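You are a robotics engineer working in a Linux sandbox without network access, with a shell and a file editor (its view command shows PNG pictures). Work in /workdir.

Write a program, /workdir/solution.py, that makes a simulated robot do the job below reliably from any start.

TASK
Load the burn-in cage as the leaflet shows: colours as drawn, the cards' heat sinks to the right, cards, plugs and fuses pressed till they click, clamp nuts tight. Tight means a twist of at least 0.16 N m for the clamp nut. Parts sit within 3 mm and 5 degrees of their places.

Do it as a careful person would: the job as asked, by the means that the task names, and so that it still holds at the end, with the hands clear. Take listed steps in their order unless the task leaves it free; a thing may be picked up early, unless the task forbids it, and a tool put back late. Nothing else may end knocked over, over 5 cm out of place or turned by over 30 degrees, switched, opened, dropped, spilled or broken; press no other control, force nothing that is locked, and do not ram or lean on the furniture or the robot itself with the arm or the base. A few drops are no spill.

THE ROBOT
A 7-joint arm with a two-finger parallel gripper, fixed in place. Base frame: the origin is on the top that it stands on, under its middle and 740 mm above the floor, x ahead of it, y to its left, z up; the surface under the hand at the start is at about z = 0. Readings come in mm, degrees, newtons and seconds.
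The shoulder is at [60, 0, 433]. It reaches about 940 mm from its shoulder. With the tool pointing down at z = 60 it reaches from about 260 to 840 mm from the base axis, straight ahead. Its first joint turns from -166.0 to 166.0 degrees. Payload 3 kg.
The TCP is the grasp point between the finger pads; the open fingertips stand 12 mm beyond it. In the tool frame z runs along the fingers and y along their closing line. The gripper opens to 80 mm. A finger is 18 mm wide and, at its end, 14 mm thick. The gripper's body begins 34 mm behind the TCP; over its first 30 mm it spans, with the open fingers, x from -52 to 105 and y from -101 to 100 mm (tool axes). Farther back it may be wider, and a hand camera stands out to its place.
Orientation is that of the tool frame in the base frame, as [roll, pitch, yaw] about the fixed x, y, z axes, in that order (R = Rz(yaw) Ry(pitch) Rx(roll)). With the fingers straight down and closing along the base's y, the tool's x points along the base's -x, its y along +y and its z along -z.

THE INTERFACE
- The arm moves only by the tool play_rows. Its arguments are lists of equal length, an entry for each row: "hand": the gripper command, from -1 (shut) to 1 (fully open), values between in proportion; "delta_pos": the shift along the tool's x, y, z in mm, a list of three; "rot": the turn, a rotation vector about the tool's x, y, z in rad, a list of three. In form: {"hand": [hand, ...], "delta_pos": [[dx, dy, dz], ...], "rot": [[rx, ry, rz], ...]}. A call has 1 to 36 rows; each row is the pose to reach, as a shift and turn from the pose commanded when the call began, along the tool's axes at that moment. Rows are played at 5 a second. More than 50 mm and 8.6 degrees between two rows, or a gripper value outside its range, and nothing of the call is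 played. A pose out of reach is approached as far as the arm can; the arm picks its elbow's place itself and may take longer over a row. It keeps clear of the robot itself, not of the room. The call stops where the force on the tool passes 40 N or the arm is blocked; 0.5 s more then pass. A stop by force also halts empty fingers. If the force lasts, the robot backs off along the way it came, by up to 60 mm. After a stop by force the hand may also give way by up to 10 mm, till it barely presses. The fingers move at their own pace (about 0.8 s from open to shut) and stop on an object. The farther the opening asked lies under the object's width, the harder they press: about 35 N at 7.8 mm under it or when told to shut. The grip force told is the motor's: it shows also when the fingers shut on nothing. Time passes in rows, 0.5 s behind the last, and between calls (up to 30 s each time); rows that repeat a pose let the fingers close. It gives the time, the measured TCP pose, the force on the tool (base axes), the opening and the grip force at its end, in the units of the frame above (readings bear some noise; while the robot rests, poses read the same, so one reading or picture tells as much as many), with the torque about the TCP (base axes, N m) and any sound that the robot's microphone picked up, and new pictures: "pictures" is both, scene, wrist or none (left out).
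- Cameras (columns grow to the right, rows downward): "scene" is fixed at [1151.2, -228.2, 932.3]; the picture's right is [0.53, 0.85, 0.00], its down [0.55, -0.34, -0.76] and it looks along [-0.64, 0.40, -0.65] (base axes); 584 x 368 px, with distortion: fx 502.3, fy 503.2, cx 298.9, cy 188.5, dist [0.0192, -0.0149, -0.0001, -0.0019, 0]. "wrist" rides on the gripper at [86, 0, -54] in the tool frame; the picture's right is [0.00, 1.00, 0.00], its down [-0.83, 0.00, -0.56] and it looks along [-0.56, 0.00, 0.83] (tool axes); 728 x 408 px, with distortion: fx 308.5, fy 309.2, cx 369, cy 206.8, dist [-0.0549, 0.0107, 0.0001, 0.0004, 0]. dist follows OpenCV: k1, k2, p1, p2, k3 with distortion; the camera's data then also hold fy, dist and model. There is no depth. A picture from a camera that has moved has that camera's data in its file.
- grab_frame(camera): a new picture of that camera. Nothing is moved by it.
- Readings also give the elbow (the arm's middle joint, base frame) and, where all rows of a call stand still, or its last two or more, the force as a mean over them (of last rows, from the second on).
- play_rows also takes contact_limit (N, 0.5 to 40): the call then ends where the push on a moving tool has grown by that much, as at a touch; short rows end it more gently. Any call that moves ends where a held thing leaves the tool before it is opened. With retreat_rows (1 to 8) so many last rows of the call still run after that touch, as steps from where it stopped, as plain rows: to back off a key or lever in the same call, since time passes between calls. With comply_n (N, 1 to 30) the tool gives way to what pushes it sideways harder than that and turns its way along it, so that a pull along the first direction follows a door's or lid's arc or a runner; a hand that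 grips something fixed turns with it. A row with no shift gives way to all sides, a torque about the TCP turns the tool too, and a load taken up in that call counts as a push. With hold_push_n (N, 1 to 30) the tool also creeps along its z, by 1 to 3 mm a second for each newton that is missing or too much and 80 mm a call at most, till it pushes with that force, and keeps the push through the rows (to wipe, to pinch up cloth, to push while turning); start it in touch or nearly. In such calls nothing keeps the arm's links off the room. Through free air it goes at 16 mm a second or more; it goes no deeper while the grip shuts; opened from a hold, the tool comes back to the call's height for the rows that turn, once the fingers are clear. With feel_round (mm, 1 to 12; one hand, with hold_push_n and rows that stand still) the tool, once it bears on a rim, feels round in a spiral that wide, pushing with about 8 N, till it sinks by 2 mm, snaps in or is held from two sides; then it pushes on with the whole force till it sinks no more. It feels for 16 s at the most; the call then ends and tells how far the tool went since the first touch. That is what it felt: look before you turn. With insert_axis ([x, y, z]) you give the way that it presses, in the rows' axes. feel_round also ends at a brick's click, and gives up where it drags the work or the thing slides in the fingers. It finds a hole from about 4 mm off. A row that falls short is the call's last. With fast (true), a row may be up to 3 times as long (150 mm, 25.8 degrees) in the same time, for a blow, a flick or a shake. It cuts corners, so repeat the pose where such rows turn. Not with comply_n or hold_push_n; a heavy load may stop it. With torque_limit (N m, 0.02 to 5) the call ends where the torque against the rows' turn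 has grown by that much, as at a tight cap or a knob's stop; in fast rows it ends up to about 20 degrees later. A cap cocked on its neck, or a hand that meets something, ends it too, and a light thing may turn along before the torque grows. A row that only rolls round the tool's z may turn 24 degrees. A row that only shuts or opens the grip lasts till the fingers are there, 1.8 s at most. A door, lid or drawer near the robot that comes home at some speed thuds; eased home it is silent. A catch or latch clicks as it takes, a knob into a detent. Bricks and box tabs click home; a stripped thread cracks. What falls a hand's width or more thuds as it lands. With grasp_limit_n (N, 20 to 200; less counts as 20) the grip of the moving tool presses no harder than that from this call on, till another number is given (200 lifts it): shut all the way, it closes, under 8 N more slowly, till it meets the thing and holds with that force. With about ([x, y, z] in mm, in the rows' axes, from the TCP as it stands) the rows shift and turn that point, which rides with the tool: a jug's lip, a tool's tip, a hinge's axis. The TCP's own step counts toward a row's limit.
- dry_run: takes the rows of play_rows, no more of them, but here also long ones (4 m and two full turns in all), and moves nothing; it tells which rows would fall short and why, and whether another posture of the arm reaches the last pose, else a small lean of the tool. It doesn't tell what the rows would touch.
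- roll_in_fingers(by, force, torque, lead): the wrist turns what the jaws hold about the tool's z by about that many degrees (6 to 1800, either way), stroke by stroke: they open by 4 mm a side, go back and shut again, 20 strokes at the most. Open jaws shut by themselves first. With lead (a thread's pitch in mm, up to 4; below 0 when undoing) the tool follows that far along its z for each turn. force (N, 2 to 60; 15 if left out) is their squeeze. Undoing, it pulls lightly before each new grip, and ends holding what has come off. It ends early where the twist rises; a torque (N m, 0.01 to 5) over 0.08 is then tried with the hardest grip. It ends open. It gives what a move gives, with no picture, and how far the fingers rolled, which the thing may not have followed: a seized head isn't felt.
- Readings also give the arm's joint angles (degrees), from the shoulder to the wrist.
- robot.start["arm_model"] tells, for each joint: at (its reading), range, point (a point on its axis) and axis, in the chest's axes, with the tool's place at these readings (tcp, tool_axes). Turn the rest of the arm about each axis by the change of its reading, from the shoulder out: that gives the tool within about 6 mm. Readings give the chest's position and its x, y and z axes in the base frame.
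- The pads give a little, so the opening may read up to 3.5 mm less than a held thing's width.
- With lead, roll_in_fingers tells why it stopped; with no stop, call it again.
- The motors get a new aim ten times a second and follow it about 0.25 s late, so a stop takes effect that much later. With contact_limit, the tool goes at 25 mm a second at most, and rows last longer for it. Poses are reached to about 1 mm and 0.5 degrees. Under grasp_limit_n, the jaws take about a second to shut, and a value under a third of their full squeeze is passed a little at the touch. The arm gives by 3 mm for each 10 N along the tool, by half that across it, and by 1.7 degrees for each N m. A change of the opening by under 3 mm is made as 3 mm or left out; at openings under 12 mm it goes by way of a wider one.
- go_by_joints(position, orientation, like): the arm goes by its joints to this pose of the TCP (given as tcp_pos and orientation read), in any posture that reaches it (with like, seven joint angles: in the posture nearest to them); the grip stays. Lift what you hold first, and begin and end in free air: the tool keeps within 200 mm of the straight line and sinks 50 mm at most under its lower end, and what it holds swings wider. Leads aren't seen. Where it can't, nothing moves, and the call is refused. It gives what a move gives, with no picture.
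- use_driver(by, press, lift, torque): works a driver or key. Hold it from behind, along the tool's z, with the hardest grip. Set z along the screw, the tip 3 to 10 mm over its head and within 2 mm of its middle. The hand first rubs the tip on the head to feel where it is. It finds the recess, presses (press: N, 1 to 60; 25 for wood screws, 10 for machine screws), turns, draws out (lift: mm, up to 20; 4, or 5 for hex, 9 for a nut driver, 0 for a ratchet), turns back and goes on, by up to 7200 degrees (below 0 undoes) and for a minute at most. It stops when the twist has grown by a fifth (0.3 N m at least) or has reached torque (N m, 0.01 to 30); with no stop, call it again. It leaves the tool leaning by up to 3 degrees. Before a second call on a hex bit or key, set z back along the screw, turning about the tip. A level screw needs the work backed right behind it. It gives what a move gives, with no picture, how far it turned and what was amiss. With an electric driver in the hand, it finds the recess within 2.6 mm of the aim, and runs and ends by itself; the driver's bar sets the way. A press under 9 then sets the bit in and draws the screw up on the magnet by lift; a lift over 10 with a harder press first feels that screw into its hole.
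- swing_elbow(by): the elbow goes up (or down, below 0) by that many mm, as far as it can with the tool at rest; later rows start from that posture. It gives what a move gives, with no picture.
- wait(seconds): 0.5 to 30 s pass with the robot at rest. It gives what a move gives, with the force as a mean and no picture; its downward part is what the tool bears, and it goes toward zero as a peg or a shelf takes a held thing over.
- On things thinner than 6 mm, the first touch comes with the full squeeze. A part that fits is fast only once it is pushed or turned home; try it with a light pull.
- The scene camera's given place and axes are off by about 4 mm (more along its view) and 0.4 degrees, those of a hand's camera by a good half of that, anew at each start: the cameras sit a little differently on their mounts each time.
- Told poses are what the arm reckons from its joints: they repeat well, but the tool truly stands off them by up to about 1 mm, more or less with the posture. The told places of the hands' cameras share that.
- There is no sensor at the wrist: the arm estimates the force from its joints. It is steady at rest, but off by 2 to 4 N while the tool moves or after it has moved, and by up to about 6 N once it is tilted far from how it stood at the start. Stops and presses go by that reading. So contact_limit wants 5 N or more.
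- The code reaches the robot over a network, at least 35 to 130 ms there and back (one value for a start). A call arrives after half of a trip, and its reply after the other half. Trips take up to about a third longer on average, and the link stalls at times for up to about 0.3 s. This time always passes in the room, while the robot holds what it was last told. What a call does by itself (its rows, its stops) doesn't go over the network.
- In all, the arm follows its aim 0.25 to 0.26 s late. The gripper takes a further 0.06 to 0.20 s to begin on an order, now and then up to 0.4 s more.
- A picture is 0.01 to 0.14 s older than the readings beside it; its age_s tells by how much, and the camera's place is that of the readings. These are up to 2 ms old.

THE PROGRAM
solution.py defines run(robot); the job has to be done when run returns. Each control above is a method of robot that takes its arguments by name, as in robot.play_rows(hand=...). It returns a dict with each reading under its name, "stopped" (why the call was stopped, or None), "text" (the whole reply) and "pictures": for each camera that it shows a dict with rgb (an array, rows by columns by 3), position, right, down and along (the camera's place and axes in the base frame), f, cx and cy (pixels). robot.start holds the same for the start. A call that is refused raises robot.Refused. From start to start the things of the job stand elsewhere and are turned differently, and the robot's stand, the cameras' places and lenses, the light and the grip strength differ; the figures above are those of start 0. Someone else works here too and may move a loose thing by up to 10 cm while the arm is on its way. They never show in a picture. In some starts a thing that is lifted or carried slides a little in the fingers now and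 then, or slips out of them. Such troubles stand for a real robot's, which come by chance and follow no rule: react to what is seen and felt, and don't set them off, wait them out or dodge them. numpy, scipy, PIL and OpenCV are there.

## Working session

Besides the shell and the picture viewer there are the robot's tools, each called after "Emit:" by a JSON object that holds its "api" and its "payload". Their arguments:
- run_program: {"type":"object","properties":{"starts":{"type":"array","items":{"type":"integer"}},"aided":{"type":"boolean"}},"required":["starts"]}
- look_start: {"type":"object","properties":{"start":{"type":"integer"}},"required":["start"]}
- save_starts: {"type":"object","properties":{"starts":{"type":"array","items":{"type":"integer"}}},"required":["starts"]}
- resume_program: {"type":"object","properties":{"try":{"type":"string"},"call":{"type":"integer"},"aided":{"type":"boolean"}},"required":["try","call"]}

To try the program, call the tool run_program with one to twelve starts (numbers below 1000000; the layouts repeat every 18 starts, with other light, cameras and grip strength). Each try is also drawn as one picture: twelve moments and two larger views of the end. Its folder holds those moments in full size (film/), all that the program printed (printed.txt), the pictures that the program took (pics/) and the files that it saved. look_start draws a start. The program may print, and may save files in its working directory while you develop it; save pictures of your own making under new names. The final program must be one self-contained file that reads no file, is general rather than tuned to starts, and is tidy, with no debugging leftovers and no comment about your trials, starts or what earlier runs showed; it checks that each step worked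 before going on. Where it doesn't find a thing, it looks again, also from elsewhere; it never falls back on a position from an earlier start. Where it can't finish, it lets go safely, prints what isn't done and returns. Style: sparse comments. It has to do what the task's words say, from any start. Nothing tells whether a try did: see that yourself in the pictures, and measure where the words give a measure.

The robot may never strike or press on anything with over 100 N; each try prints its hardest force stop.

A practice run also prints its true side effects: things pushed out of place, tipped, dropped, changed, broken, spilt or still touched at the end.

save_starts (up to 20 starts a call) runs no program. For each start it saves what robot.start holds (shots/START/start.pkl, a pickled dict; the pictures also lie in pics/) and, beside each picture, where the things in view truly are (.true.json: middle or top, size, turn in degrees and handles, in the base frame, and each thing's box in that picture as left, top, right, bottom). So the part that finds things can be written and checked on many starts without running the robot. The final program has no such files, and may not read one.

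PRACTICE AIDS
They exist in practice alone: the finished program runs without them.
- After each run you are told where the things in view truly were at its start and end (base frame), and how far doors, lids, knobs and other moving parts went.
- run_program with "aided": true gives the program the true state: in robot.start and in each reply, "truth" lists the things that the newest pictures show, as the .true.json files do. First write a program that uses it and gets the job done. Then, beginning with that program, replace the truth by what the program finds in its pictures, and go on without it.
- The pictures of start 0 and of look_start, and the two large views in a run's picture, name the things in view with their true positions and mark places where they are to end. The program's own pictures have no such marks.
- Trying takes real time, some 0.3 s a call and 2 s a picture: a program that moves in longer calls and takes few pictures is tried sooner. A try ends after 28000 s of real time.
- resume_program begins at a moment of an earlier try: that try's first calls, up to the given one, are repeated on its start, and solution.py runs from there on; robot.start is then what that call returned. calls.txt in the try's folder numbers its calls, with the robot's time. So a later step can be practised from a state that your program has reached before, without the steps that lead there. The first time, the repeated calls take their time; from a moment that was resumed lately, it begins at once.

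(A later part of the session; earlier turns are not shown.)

```bash
cd /workdir && ls && wc -l src/*.py && cat build.py && cat hook.py
```

```text
build.py
cal_fuse.py
cardholds.pkl
d1.py
d10.py
d11.py
d12.py
d13.py
d14.py
d15.py
d16.py
d17.py
d18.py
d19.py
d2.py
d20.py
d21.py
d22.py
d23.py
d24.py
d25.py
d26.py
d27.py
d3.py
d4.py
d5.py
d6.py
d7.py
d8.py
d9.py
dev.py
e1.py
e2.py
e3.py
e4.py
e5.py
ed.py
ev_board.py
ev_cardhold.py
ev_cover.py
ev_find.py
ev_flip.py
ev_fuse.pkl
ev_fuse.py
ev_fuse2.py
ev_guide.py
ev_guide2.py
ev_holds.pkl
ev_holds.py
ev_plan.py
ev_route.py
ev_shove.py
ev_sink.pkl
ev_sink.py
ev_sits.py
fallen.pkl
fuses.pkl
gcases.pkl
holds.pkl
hook.py
k1.py
kits.pkl
lib0.py
lint.py
m1.py
m2.py
m3.py
m4.py
mk_cardholds.py
mk_fallen.py
mk_fuses.py
mk_holds.py
mont.py
nt.sh
pics
runs
s1.py
s2.py
s3.py
s4.py
s5.py
s6.py
s7.py
sh_holds.py
shots
solution.py
src
src_bak1
src_bak2
src_bak3
src_bak4
start0
sub.py
t1.py
t2_.py
t3.py
t4.py
t5.py
t6.py
t_.py
tools.py
tr.sh
v
v1.py
why.py
x_arm.py
x_drop.py
x_dropg.py
x_jam.py
   104 src/a_geometry.py
   289 src/b_vision.py
   117 src/c_body.py
   238 src/d_kit.py
   266 src/e_arm.py
   172 src/f_find.py
   227 src/g1_parts.py
   102 src/g2_cards.py
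   253 src/h_plan.py
   484 src/i_job.py
  2252 total
import sys,glob,pickle,base64
s=''.join(open(f).read() for f in sorted(glob.glob('/workdir/src/*.py')))+open('/workdir/hook.py').read()
if len(sys.argv)>2:
    st=pickle.load(open(f'/workdir/runs/{sys.argv[1]}/states.pkl','rb'))[0][int(sys.argv[2])]
    s+=f'_STATE,_FIRST={base64.b64encode(pickle.dumps(st))!r},{sys.argv[2]}\n'
for f in sys.argv[3:]: s+=open(f).read()
open('/workdir/solution.py','w').write(s); compile(s,'s','exec')


import pickle as _pickle, time as _time, base64 as _b64, traceback as _tb
np.set_printoptions(suppress=True, precision=2, linewidth=220)
_KINDS = {k.label: k for k in [GUIDE, FUSE, BAR, NUT, *CARDS.values(), *PLUGS.values()]}
class _Log:
    def __init__(s): s.f, s.n = open('log.stream', 'wb'), 0
    def append(s, e): _pickle.dump(e, s.f); s.f.flush(); s.n += 1
    def __len__(s): return s.n
class _Spy:
    def __init__(s, robot):
        s._r, s.Refused, s.start, s.log, s.states, s.bases = robot, robot.Refused, dict(robot.start), _Log(), {}, {}
        if 'arm_model' not in s.start:
            s.start['arm_model'] = dict(range=[[-164.0, 164.0], [-99.0, 99.0], [-164.0, 164.0], [6.0, 174.0], [-164.0, 164.0], [-33.0, 179.0], [-209.0, 119.0]], point=[[60., 0, 0]])
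        s.log.append(('start', {}, s._lean(s.start))); s.f = open('trace.txt', 'w'); s.arm = None; s.n = _FIRST
    def _lean(s, r):
        r = dict(r); r['pictures'] = {k: {a: (cv2.imencode('.png', b)[1] if a == 'rgb' else b) for a, b in p.items()} for k, p in (r.get('pictures') or {}).items()}
        return r
    def __getattr__(s, name):
        def call(**kw):
            s.n += 1
            try: r = getattr(s._r, name)(**kw)
            except s.Refused as e:
                s.log.append((name, kw, str(e))); print(s.n, name, 'REFUSED', e, file=s.f, flush=True); raise
            s.log.append((name, kw, s._lean(r)))
            a = s.arm
            if a and r.get('pictures'): s.bases[s.n] = (len(s.log) - 1, _dump(a))
            if 'tcp_pos' in r:
                P = (a.base if a else np.eye(4)) @ tool_pose(r)
                extra = [l for l in r['text'].split('\n') if not l.startswith(('chest', 'elbow', 'joints allow', 'tcp_pos', 'orientation', 'time', 'contact_force', 'torque', 'opening', 'grip_force', 'joint angles', 'mean force', 'pictures', 'truth'))]
                opts = {k: v for k, v in kw.items() if k not in ('hand', 'delta_pos', 'rot', 'position', 'orientation', 'like')}
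                print(s.n, name[:4], f"t{r['time']:.0f}", P[:3, 3].round(1), 'F', np.round((a.base[:3, :3] if a else np.eye(3)) @ r['contact_force'], 0), 'o', r['opening'], 'q', np.round(r['joint angles']).astype(int), opts or '', '; '.join(extra)[:300], file=s.f, flush=True)
                if r.get('truth') and a and r.get('pictures') and a.parts:
                    things = r['truth']['things'] if isinstance(r['truth'], dict) and 'things' in r['truth'] else r['truth']
                    try:
                        t = min(things, key=lambda t: norm(apply(a.base, t['centre']) - P[:3, 3]))
                        print('  T', t['name'], apply(a.base, t['centre']).round(1), round(wrap(t['yaw'] + heading(a.base[:, 0]))), t['tilt'], file=s.f, flush=True)
                    except Exception as e: print('  T?', e, file=s.f)
            return r
        return call
    def note(s, *a):
        print('#', *a, file=s.f, flush=True)
def note(*a):
    if a[0] == 'TROUBLE': print('!', _SPY.n, a[1])
    if _SPY: _SPY.note(*a)
def describe(st):
    T = st.tool; return f"{T[:3,3].round().astype(int).tolist()} yaw{heading(np.cross(T[:3,1],Z)*-1):.0f} lean{np.degrees(np.arcsin(-T[2,0])):.0f}/{np.degrees(np.arcsin(T[2,1])):.0f} w{st.grip.width:.0f}+{st.opening-st.grip.width:.0f} c{st.cost:.1f}"
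def _dump(a):
    d = {k: v for k, v in vars(a).items() if k not in ('robot', 'reading', 'parts', 'held')}
    d['parts'] = [{**vars(p), 'kind': p.kind.label, 'views': []} for p in a.parts]
    d['held'] = a.parts.index(a.held) if a.held in a.parts else None
    return copy.deepcopy(d)
def _load(a, d):
    d = dict(d); parts = []
    for v in d.pop('parts'):
        p = Part(_KINDS[v['kind']], v['pose']); vars(p).update({**v, 'kind': p.kind}); parts.append(p)
    held = d.pop('held'); vars(a).update(d); a.parts = parts; a.held = None if held is None else parts[held]
def checkpoint(job):
    _SPY.states[_SPY.n] = dict(arm=_dump(job.arm), todo=[(k.label, s) for k, s in job.todo], lodged=job.arm.parts.index(job.lodged) if job.lodged else None)
    note('CHECKPOINT', _SPY.n, 'step', 19 - len(job.todo))
def restore(job):
    if _STATE:
        d = _pickle.loads(_b64.b64decode(_STATE)); _load(job.arm, d['arm']); job.todo = [(_KINDS[k], s) for k, s in d['todo']]
        job.arm.fixtures['cage'] = CAGE_BOXES; job.lodged = None if d.get('lodged') is None else job.arm.parts[d['lodged']]
_SPY = None
_Arm_init = Arm.__init__
def _init(self, robot):
    _Arm_init(self, robot)
    if isinstance(robot, _Spy): robot.arm = self
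Arm.__init__ = _init
_run = run
def run(robot):
    global _SPY
    _SPY = _Spy(robot); t = _time.process_time()
    try: _run(_SPY)
    except Exception: print(_tb.format_exc()[-(900 if 'subset done' not in _tb.format_exc() else 12):])
    finally:
        _SPY.f.close(); _pickle.dump((_SPY.states, _SPY.bases), open('states.pkl', 'wb')); print('calls', _SPY.n, 'cpu', round(_time.process_time() - t), 'MB', __import__('resource').getrusage(0).ru_maxrss // 1024)
_STATE, _FIRST = None, 0
```

```bash
cd /workdir && sed -n 1,520p src/i_job.py
```

```text
# ---------------------------------------------------------------- the job

NUT_TORQUE, NUT_PITCH = 0.28, 0.8
MOST_MOVES, MOST_MISHAPS = 24, 7
# Tries at setting a part in: a swing that it may have made in the fingers, and the radius to feel round in.
SEARCHES = {"card": [(0, 0), (2.5, 0), (-2.5, 0), (0, 2), (0, 3), (0, 4)], "other": [(0, 0), (0, 2), (0, 3), (0, 4), (0, 5)]}
WINDOW = (-520, 520, -320, 240)
ROUND = [(-340, -10), (-210, -10), (-290, 130), (-120, 150), (60, 215), (200, 150), (350, 130), (400, -70), (270, -110), (170, -60)]
WIDER_ROUND = [(-440, 60), (-330, 40), (-400, -170), (-240, -170), (-70, -190), (-50, 0), (50, 60), (100, -190), (180, 0), (300, 30),
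               (320, -210), (460, -130), (460, 100), (280, 190)]


class Job:
    def __init__(self, robot):
        self.arm = Arm(robot)
        self.todo, self.cage = None, np.eye(4)
        self.gripped, self.way_back, self.lodged, self.failed_depth = None, None, None, 0.0

    @property
    def kind(self):
        return self.todo[0][0]

    @property
    def seat(self):
        return self.cage @ self.todo[0][1]

    # -- looking round

    def sweep(self, places, **options):
        views = (self.arm.look_at(np.array([x, y, 15.0]), 250, **options) for x, y in places)
        return [view for view in views if view]

    def views_of(self, point, sides=(90, 270)):
        views = (self.arm.look_at(point, 230, side + np.array(both_ways(25, 50))) for side in sides)
        return [view for view in views if view]

    def prepare(self):
        arm = self.arm
        views = locate_kit(arm) + self.sweep(ROUND, square=3)
        calibrate(arm, views)
        self.todo = seats(*self.read_leaflet(views))
        self.take_stock(views)
        stored = [part for part in arm.parts if part.upright]
        arm.fixtures["holders"] = np.array([B for part in stored for B in holder_boxes(part)]).reshape(-1, 4, 4)
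        del arm.fixtures["unknown"]

    def read_leaflet(self, views):
        arm, sheet = self.arm, find_leaflet(views)
        for x in (100, -50, 250, -200):
            if sheet is None:
                views = views + self.sweep([(x, 230)], yaws=(60, 90, 120, 240, 270, 300))
                sheet = find_leaflet(views)
        if sheet is None:
            raise Trouble("the leaflet was not found")
        arm.fixtures["leaflet"] = leaflet_boxes(sheet)
        readings = [found for found in (read_colours(view, sheet) for view in views) if found]
        for distance, leans in ((230, (-15, 0)), (260, (0, 15)), (210, (-30, -15)), (300, (15, 0, -15))):
            view = arm.look_at(apply(sheet, DRAWING_AT), distance, range(30, 151, 15), leans, square=1)
            found = view and read_colours(view, sheet)
            if found in readings:
                return found
            readings += [found] if found else []
        if not readings:
            raise Trouble("the leaflet could not be read")
        return max(readings, key=readings.count)

    def loose(self, kind):
        return [part for part in self.arm.parts if part.kind is kind and not part.seated]

    def missing(self):
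        wanted = collections.Counter(kind for kind, _ in self.todo)
        return [kind for kind in wanted for _ in range(wanted[kind] - len(self.loose(kind)))]

    def take_stock(self, views=None):
        """Finds all loose parts anew, and looks from more places if one of them does not show."""
        arm, views = self.arm, views or self.sweep(ROUND, square=3)
        arm.parts = [part for part in arm.parts if part.seated] + [self.lodged] * bool(self.lodged)
        for places in ([], WIDER_ROUND):
            if self.missing():
                views = views + self.sweep(places, leans=(-15, -30, 0))
                found = find_parts(self.missing(), views, WINDOW, arm.parts, arm.fixtures["leaflet"])
                arm.parts += found
                for kind in self.missing():
                    arm.parts += self.find_fallen_card(kind, views) if kind.name == "card" else []
                for part in found:
                    if part.kind.marks:
                        orient(part, views, arm.parts)
        arm.fixtures["clutter"] = find_clutter(views, arm.parts)
        note("stock", len(arm.parts), *[f"{p.kind.label[0] + p.kind.name[0]}{p.pose[:3, 3].round().astype(int).tolist()}{p.score:.2f}".replace(' ', '') for p in arm.parts if not p.seated])

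    def find_fallen_card(self, kind, views):
        arm, found = self.arm, []
        for handle in Clues(kind, views, arm.parts, arm.fixtures).handles(WINDOW, 3):
            found.append(fit_fallen_card(kind, handle, views + self.views_of(handle, (90, 210, 330)), arm.parts, arm.fixtures))
            note("fallen", kind.label, handle, found[-1].pose[:3, 3], found[-1].pose[2, :3], round(found[-1].score, 2))
            if found[-1].score > 0.58:
                break
        return [part for part in sorted(found, key=lambda part: -part.score)[:1] if part.score > 0.48]

    def sight(self, part, views):
        """Refits a part that lies under the camera and tells how far its pose changed."""
        blockers = blockers_near(self.arm.parts, part.pose, part)
        pose, share = fit_resting(part.kind, part.pose, views + part.views * part.askew, blockers)
        if part.askew:
            share = fit_part(part.kind, pose, views, (0.3,) * 6, (2,), blockers)[1]
        if share < 0.7:
            farther = fit_resting(part.kind, part.pose, views, blockers, (20, 14, 10, 6, 4, 3, 2))
            if farther[1] > share + 0.2:
                (pose, share), part.views = farther, []
        if share < 0.75 and len(views) > 1 and part.kind.span(X) < 50 and part.kind.name != "card":
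            pose, share = max((pose, share), fit_askew(part.kind, pose, views, blockers), key=lambda found: found[1])
        if part.kind is GUIDE:
            pose = right_way_round(GUIDE, pose, views + part.views, blockers)
        change = gap(pose, part.pose)
        note("sight", part.kind.label, pose[:3, 3], np.array(change), round(share, 2))
        if share < 0.42:
            raise Trouble(f"the {part.kind.label} is not where it was")
        part.pose = pose
        return change

    def sits(self, seat, heights, views):
        """The pose in which these views show a part of the kind that is due at one of these heights in its place, or None."""
        kind, blockers = self.kind, [p.blocker for p in self.arm.parts if p.seated]
        fits = [fit_part(kind, up(height, seat), views, (1, 1, 1, 1.5, 1.5, 1.5), (5, 3, 2, 2), blockers) for height in heights]
        pose, share = max(fits, key=lambda found: found[1])
        aside, height = norm((pose - seat)[:2, 3]), (pose - seat)[2, 3]
        note("sits", kind.label, (pose - seat)[:3, 3], rotation_of(inverse(seat) @ pose), round(share, 2))
        if share > 0.6 and aside < 2.8 and min(heights) - 2.5 < height < max(heights) + 2.5 and gap(pose, seat)[1] < 5:
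            return pose
        return None

    # -- picking up

    def pick(self, part, take):
        """Takes a part; gives up without a touch, for a new plan, if it lies otherwise than was planned for."""
        arm, offset = self.arm, inverse(part.pose) @ take.tool
        above = max(part.top + 30 - take.tool[2, 3], 60)
        arm.travel(backed(arm.headroom(take.tool, take.joints, (above + 10, above)), take.tool), take.joints)
        arm.width = max(take.opening, 50)
        views = [arm.look()]
        distance, angle = self.sight(part, views)
        if distance > 2.5 or angle > 6 and part.kind is not NUT:
            return False
        arm.width = take.opening
        views.append(arm.look(backed(50 if part.askew else 26, part.pose @ offset)))
        self.sight(part, views)
        tool = part.pose @ offset
        arm.failures.append(tool)
        if not arm.line(tool, 5, contact_limit=7):
            if arm.pose[2, 3] > tool[2, 3] + 1.6:
                raise Trouble(f"the fingers met something at the {part.kind.label}")
            arm.line(tool)
        if not max(take.grip.settled.width - 3.6, 0.3) < arm.grip(0) < take.grip.width + 1.5:
            arm.grip(take.opening)
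            raise Trouble(f"the {part.kind.label} was not gripped well")
        miss = inverse(arm.pose) @ tool
        arm.held, arm.held_width, part.views = part, min(arm.reading["opening"], take.grip.settled.width), []
        arm.hold = self.gripped = take.grip.settled.pose @ inverse(nudge(np.r_[miss[0, 3], 0, miss[2, 3], 0, rotation_of(miss)[1], 0]))
        back = Stance(take.grip, tool @ inverse(take.grip.pose), take.joints, take.opening, 0.0)
        self.way_back = None if part.askew or take.grip.settled.width != take.grip.width else Move(0, None, back, back.pose)
        if part.askew and not arm.line(backed(30, arm.aim), 5, 0, contact_limit=18) and not arm.line(up(30, arm.aim), 5, 0, contact_limit=18):
            self.let_go(take.opening, self.held_pose())
            raise Trouble(f"the {part.kind.label} is stuck")
        self.rise(part.kind.clear + 40, part.kind.clear + 20)
        arm.failures.pop()
        return True

    def rise(self, height, least=None):
        """Goes straight up, slowly at first; as little as least will do where the arm is cramped."""
        arm = self.arm
        height = arm.headroom(arm.aim, arm.joints, np.linspace(least or height, height, 3))
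        heights = [h for h in (3, 8, 15, 25, 40, 60, 80, 100, 125) if h < height] + [height]
        if not arm.play([(up if arm.held else backed)(h, arm.aim) for h in heights]):
            raise Trouble("the hand was stopped on its way up")

    def check_hold(self, view):
        arm = self.arm
        hold, share = fit_held(arm.held.kind, arm.hold, view)
        if np.any(np.array(gap(arm.hold, self.gripped)) > (1.5, 3)):
            hold, share = max(fit_held(arm.held.kind, self.gripped, view), (hold, share - 0.02), key=lambda found: found[1])
        note("hold", arm.held.kind.label, (inverse(hold) @ arm.hold @ (0, 0, 8, 1))[[0, 2]] - (0, 8), round(rotation_of(inverse(hold) @ arm.hold)[1], 1), round(share, 2))
        if share > 0.45:
            arm.hold = hold

    # -- setting down

    def held_pose(self):
        return self.arm.pose @ inverse(self.arm.hold)

    def let_go(self, opening, pose):
        arm = self.arm
        arm.grip(opening)
        arm.held.pose, arm.held = pose, None

    def set_down(self, move, leeway=4.0):
        """Lowers the held part till it touches; a card that is let go on its edge then tips over."""
        arm, put = self.arm, move.put
        tipping = arm.held.kind.name == "card" and move is not self.way_back
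        clear = 12 + arm.held.kind.clear * (move is self.way_back)
        height = arm.headroom(put.pose @ arm.hold, put.joints, (clear + 35, clear + 20))
        arm.travel(up(height, put.pose) @ arm.hold, put.joints)
        self.check_hold(arm.look())
        arm.line(up(clear, put.pose) @ arm.hold, 15, 0)
        for _ in range(2):
            arm.line(up(-2.5 - 8 * tipping, put.pose) @ arm.hold, 2, contact_limit=5)
            landed = self.held_pose()
            note("set down", landed[:3, 3] - put.pose[:3, 3])
            if landed[2, 3] < put.pose[2, 3] + leeway + 8 * tipping:
                part = arm.held
                self.let_go(80 if tipping else put.opening, shift(*(landed - put.pose)[:2, 3]) @ move.rest)
                above = max(part.top + 25 - arm.aim[2, 3], 30)
                return self.rise(above + (30 if tipping else 15), above)
        self.rise(clear + 20)
        raise Trouble("something lies where a part was to be set down")

    def true_seat(self, views):
        """The due seat as these views of the board show it; all seats follow a cage that has been pushed."""
        arm, seated = self.arm, [part for part in self.arm.parts if part.seated]
        views = [view.without([apply(self.held_pose(), arm.held.kind.shape.corners)] if arm.held else []) for view in views]
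        blockers = [part.blocker for part in seated]
        origin, _, share = fit_board(views, (1, 1, 0.4, 0.02, 0.02, 0.3), (4, 3, 2, 2), blockers, self.cage)
        if share < 0.8:
            far, _, far_share = fit_board(views, (6, 6, 0.4, 0.02, 0.02, 3), (16, 12, 9, 6, 4, 3, 2, 2), blockers, self.cage)
            origin, share = (far, far_share) if far_share > max(share + 0.1, 0.6) else (origin, share)
        note("board", (origin @ self.todo[0][1] - self.seat)[:3, 3], rotation_of(origin)[2].round(2), round(share, 2))
        if share > 0.7 and np.any(np.array(gap(origin, self.cage)) > (2.0, 0.8)):
            cage = shift(*origin[:2, 3]) @ turn(Z, heading(origin[:, 0]))
            for part in seated:
                part.pose = cage @ inverse(self.cage) @ part.pose
            self.cage, arm.fixtures["cage"] = cage, carry(cage, CAGE_BOXES)
            note("cage moved", cage[:2, 3], heading(cage[:, 0]))
        return origin @ self.todo[0][1] if share > 0.4 else self.seat

    def set_in(self, put):
        """Lowers the held part into its place, drives it home where the grip allows, lets go and rises."""
        arm, part, kind, target = self.arm, self.arm.held, self.arm.held.kind, self.seat
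        release = put.pose[2, 3] - target[2, 3]
        turned = inverse(up(release, target)) @ put.pose
        lowest, entered = (release, release + 2) if release > kind.proud + 1 else (kind.proud - 4, kind.entered)

        def tool(height, swing=0.0):
            return up(height, target) @ turned @ arm.hold @ slide(np.r_[0, 0, 0, swing * Y])

        def height():
            return self.held_pose()[2, 3] - target[2, 3]

        arm.travel(tool(arm.headroom(tool(0), put.joints, kind.clear + np.array([55, 40, 20]))), put.joints)
        arm.failures.append(put.tool)
        view, clicks = arm.look(), arm.clicks
        self.check_hold(view)
        target = self.true_seat([view])
        for swing, radius in SEARCHES.get(kind.name, SEARCHES["other"]):
            view = arm.look(tool(kind.clear + 12), 15)
            self.check_hold(view)
            target = self.true_seat([view])
            distance, angle = gap(arm.hold, put.grip.pose)
            if distance > 3 or angle > 4:
                if not stance(arm, Grip(arm.hold, put.grip.width - 1.5, 0, True), up(release, self.seat) @ turned, arm.obstacles()):
                    raise Trouble(f"the {kind.label} has slid too far in the fingers")
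            arm.line(tool(kind.clear + 4, swing), 5)
            arm.line(tool(lowest, swing), 2, contact_limit=7)
            note("set in", kind.label, (self.held_pose() - target)[:3, 3])
            if radius and entered < height() < kind.clear + 2:
                arm.play([arm.aim] * 3, hold_push_n=8, feel_round=radius, insert_axis=(-arm.aim[2, :3]).tolist())
                note("felt", (self.held_pose() - target)[:3, 3])
            if height() < entered + 0.12 * radius:
                break
        else:
            raise Trouble(f"the {kind.label} did not go in")
        arm.failures.pop()
        if kind.clicks and release < 1 and arm.clicks == clicks:
            arm.line(up(-11 - height(), arm.aim), 1.5, 0, contact_limit=25)
            note("pushed", height(), arm.clicks - clicks)
        part.home = arm.clicks > clicks and height() < 2 if kind.clicks else kind is not NUT
        if kind is NUT:
            arm.held, part.pose = None, up(1, self.seat)
            return self.tighten(part)
        self.let_go(put.opening, up(height(), self.seat) @ turned)
        self.rise(28)

    def press(self, part, seat):
        """Presses a part that has been set in with the shut fingers till it clicks."""
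        arm, clicks, depth = self.arm, self.arm.clicks, np.inf
        top = (part.kind.boxes[:, 2, 3] + part.kind.boxes[:, 3, 2]).max()
        clear = max(part.kind.proud, (part.pose - seat)[2, 3]) + 10
        for spot in np.outer((0, -6, 6), X if part.kind is FUSE else Y):
            obstacles, options = arm.obstacles(without=part), []
            for yaw, lean in itertools.product(range(0, 360, 15), both_ways(8, 16)):
                grip = Grip(hand_down(spot + (top + 12 + abs(lean) / 8) * Z, yaw, lean), 0, abs(lean) / 3, True)
                options.append(stance(arm, grip, seat, obstacles, gap(seat @ grip.pose, arm.aim)[1] / 20))
            way = cheapest(options)
            if not way:
                continue
            note("press way", describe(way))
            arm.grip(0)
            if np.any(np.array(gap(up(clear, way.tool), arm.aim)) > (50, 10)):
                arm.travel(up(clear + 25, way.tool), way.joints)
            arm.line(up(clear, way.tool), 10)
            for force in (10, 22, 35):
                arm.line(up(-15, way.tool), 1.5, 0, contact_limit=force)
                depth = arm.pose[2, 3] - way.tool[2, 3]
                note("press", force, round(depth, 1), arm.clicks - clicks)
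                if depth < (1.5 if arm.clicks > clicks else -3) or depth > part.kind.proud + 4 and force > 20:
                    break
            self.rise(35)
            if arm.clicks > clicks or not -3 < depth < part.kind.proud + 4:
                break
        if not (-5 < depth < 2.5 if arm.clicks > clicks else -3 < depth < 1):
            self.failed_depth = 0.0 if arm.clicks > clicks else depth
            raise Trouble(f"the {part.kind.label} did not click home")
        part.home = True

    def retighten(self, part):
        """Goes on with a nut that sits on its stud but is not tight yet."""
        arm = self.arm
        way = taking(arm, NUT, NUT.grips[0], part.pose, arm.obstacles(without=part))
        if not way:
            raise Trouble("a nut on its stud is out of reach")
        arm.travel(up(50, way.tool), way.joints)
        arm.width = way.opening
        if not arm.line(way.tool, 5, contact_limit=7):
            raise Trouble("the fingers met something at a nut")
        self.tighten(part)
        if not part.home:
            raise Trouble("a nut did not come tight")

    def tighten(self, part):
        """Rolls down the nut that is between the fingers, lets go and rises."""
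        arm = self.arm
        for _ in range(4):
            why = arm.call("roll_in_fingers", by=1800, force=20, torque=NUT_TORQUE, lead=NUT_PITCH)
            note("rolled", arm.reading["fingers rolled"], arm.pose[2, 3].round(1), arm.reading["stopped"])
            part.home = "torque asked for" in arm.reading["text"]
            if part.home or why and "no room" in why:
                break
        arm.aim = arm.pose
        arm.grip(35)
        arm.line(arm.aim @ turn(Z, -np.sign(arm.joints[6]) * 12))
        self.rise(35)

    # -- the steps

    def plan(self):
        """The next move for one of the like steps that are due, which becomes the first; fallen parts go first."""
        for step in [step for step in self.todo if step[0].name == self.kind.name]:
            kind, seat = step[0], self.cage @ step[1]
            parts = self.loose(kind)
            fallen = [p for p in parts if inside(p.pose[:3, 3], BOARD_EDGE) > -15 or kind.name == "card" and not p.upright]
            for choice, skewed in itertools.product((fallen, [p for p in parts if p not in fallen]), (False, True)):
                part, move = choose_move(self.arm, choice, seat, skewed)
                if move:
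                    note("move", kind.label, round(move.cost), describe(move.take), describe(move.put))
                    self.todo.sort(key=lambda other: other is not step)
                    return part, move
        return None, None

    def shove(self):
        """Pushes a part that is due but cannot be gripped to another place."""
        arm, kind = self.arm, self.kind
        stroke = cheapest(way_to_shove(arm, part) for part in self.loose(kind))
        if not stroke:
            raise Trouble(f"no {kind.label} was found within reach")
        note("shove", describe(stroke.take), describe(stroke.put))
        arm.failures.append(stroke.take.tool)
        arm.grip(0)
        arm.travel(backed(60, stroke.take.tool), stroke.take.joints)
        if arm.line(stroke.take.tool, 5, contact_limit=6):
            arm.line(stroke.put.tool, 4, contact_limit=9)

    def advance(self):
        """Makes one move toward a step's end and tells whether the step is done."""
        arm, part, self.lodged = self.arm, self.lodged, None
        if not part:
            part, move = self.plan()
            if not move:
                for part in self.loose(self.kind):
                    self.sight(part, self.views_of(part.pose[:3, 3], (90, 210, 330)))
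                part, move = self.plan()
            if not move:
                self.shove()
                raise Trouble(f"no {self.kind.label} lay where it could be gripped")
            if not self.pick(part, move.take):
                return False
            if move.rest is not None:
                self.set_down(move)
                if part.kind.name == "card":
                    self.take_stock()
                return False
            self.set_in(move.put)
        kind, seat = self.kind, self.seat
        if kind.clicks and not part.home:
            self.press(part, seat)
        if kind is NUT and not part.home:
            self.retighten(part)
        part.pose = seat
        view = arm.look(up(arm.headroom(arm.aim, arm.joints, (45, 30, 15)), arm.aim))
        if self.sits(seat, [0], [view]) is None:
            views = self.views_of(seat[:3, 3])
            if self.sits(self.true_seat(views), [0], views) is None:
                raise Trouble(f"the {kind.label} does not sit right")
        part.pose, part.seated = self.seat, True
        return True

    def put_away(self):
        """Sets the held part down in a free place or, if it is kept in a holder, where it was taken."""
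        arm, back = self.arm, [self.way_back] * bool(self.way_back)
        moves = Planner(arm, arm.held, None).ways_to_lay_down(Grip(arm.hold, arm.held_width, 0, False))
        moves = back + moves if arm.held.kind.name in ("card", "guide", "bar") else moves[:2] + back
        for move, leeway in zip(itertools.cycle(moves), (4, 8, 15, 25, 45)):
            with contextlib.suppress(Trouble):
                return self.set_down(move, leeway)
            if not arm.held or arm.slipped:
                break
        raise Trouble("a part could not be set down")

    def free_hand(self):
        """Rises with open fingers, after setting down what they still hold."""
        arm = self.arm
        arm.aim = arm.pose
        if arm.slipped:
            self.let_go(arm.held_width + 8, arm.held.pose)
        least = arm.held.kind.clear + 20 if arm.held and arm.pose[2, 3] < 160 else 20
        self.rise(np.clip(190 - arm.aim[2, 3], least, 90), least)
        if arm.held:
            self.put_away()
            self.rise(40, 10)
        arm.grip(80)

    def recover(self):
        """Finds out anew where the parts are; the one at work may be in its place already, or jammed there."""
        self.free_hand()
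        kind, views = self.kind, self.views_of(self.seat[:3, 3])
        pose = self.sits(self.true_seat(views), {0, kind.proud, *kind.releases}, views)
        depth, self.failed_depth = self.failed_depth, 0.0
        self.lodged = None if pose is None or depth < -3 else Part(kind, up((pose - self.seat)[2, 3], self.seat), views=views)
        self.take_stock()
        if self.lodged and 1 < depth < np.inf:
            self.lodged.pose, self.lodged = pose, None

    def do_step(self):
        mishaps, troubled = 0, False
        for _ in range(MOST_MOVES):
            try:
                if troubled:
                    self.recover()
                troubled = False
                checkpoint(self)
                if self.advance():
                    return
            except Trouble as trouble:
                note("TROUBLE", trouble)
                mishaps, troubled = mishaps + 1, True
                if mishaps > MOST_MISHAPS:
                    raise
        raise Trouble(f"the {self.kind.label} could not be brought to its place")

    def work(self):
        for attempts_left in (2, 1, 0) if self.todo is None else ():
            try:
                self.prepare()
                break
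            except Trouble:
                if not attempts_left:
                    raise
                self.free_hand()
        while self.todo:
            self.do_step()
            del self.todo[0]


def run(robot):
    job = Job(robot)
    restore(job)
    try:
        job.work()
        print("The cage is loaded.")
    except Trouble as trouble:
        undone = ", ".join(kind.label for kind, _ in job.todo) if job.todo else "all steps"
        print(f"Stopped because {trouble}. Not done: {undone}.")
    for _ in range(2):
        with contextlib.suppress(Trouble):
            return job.free_hand()
```

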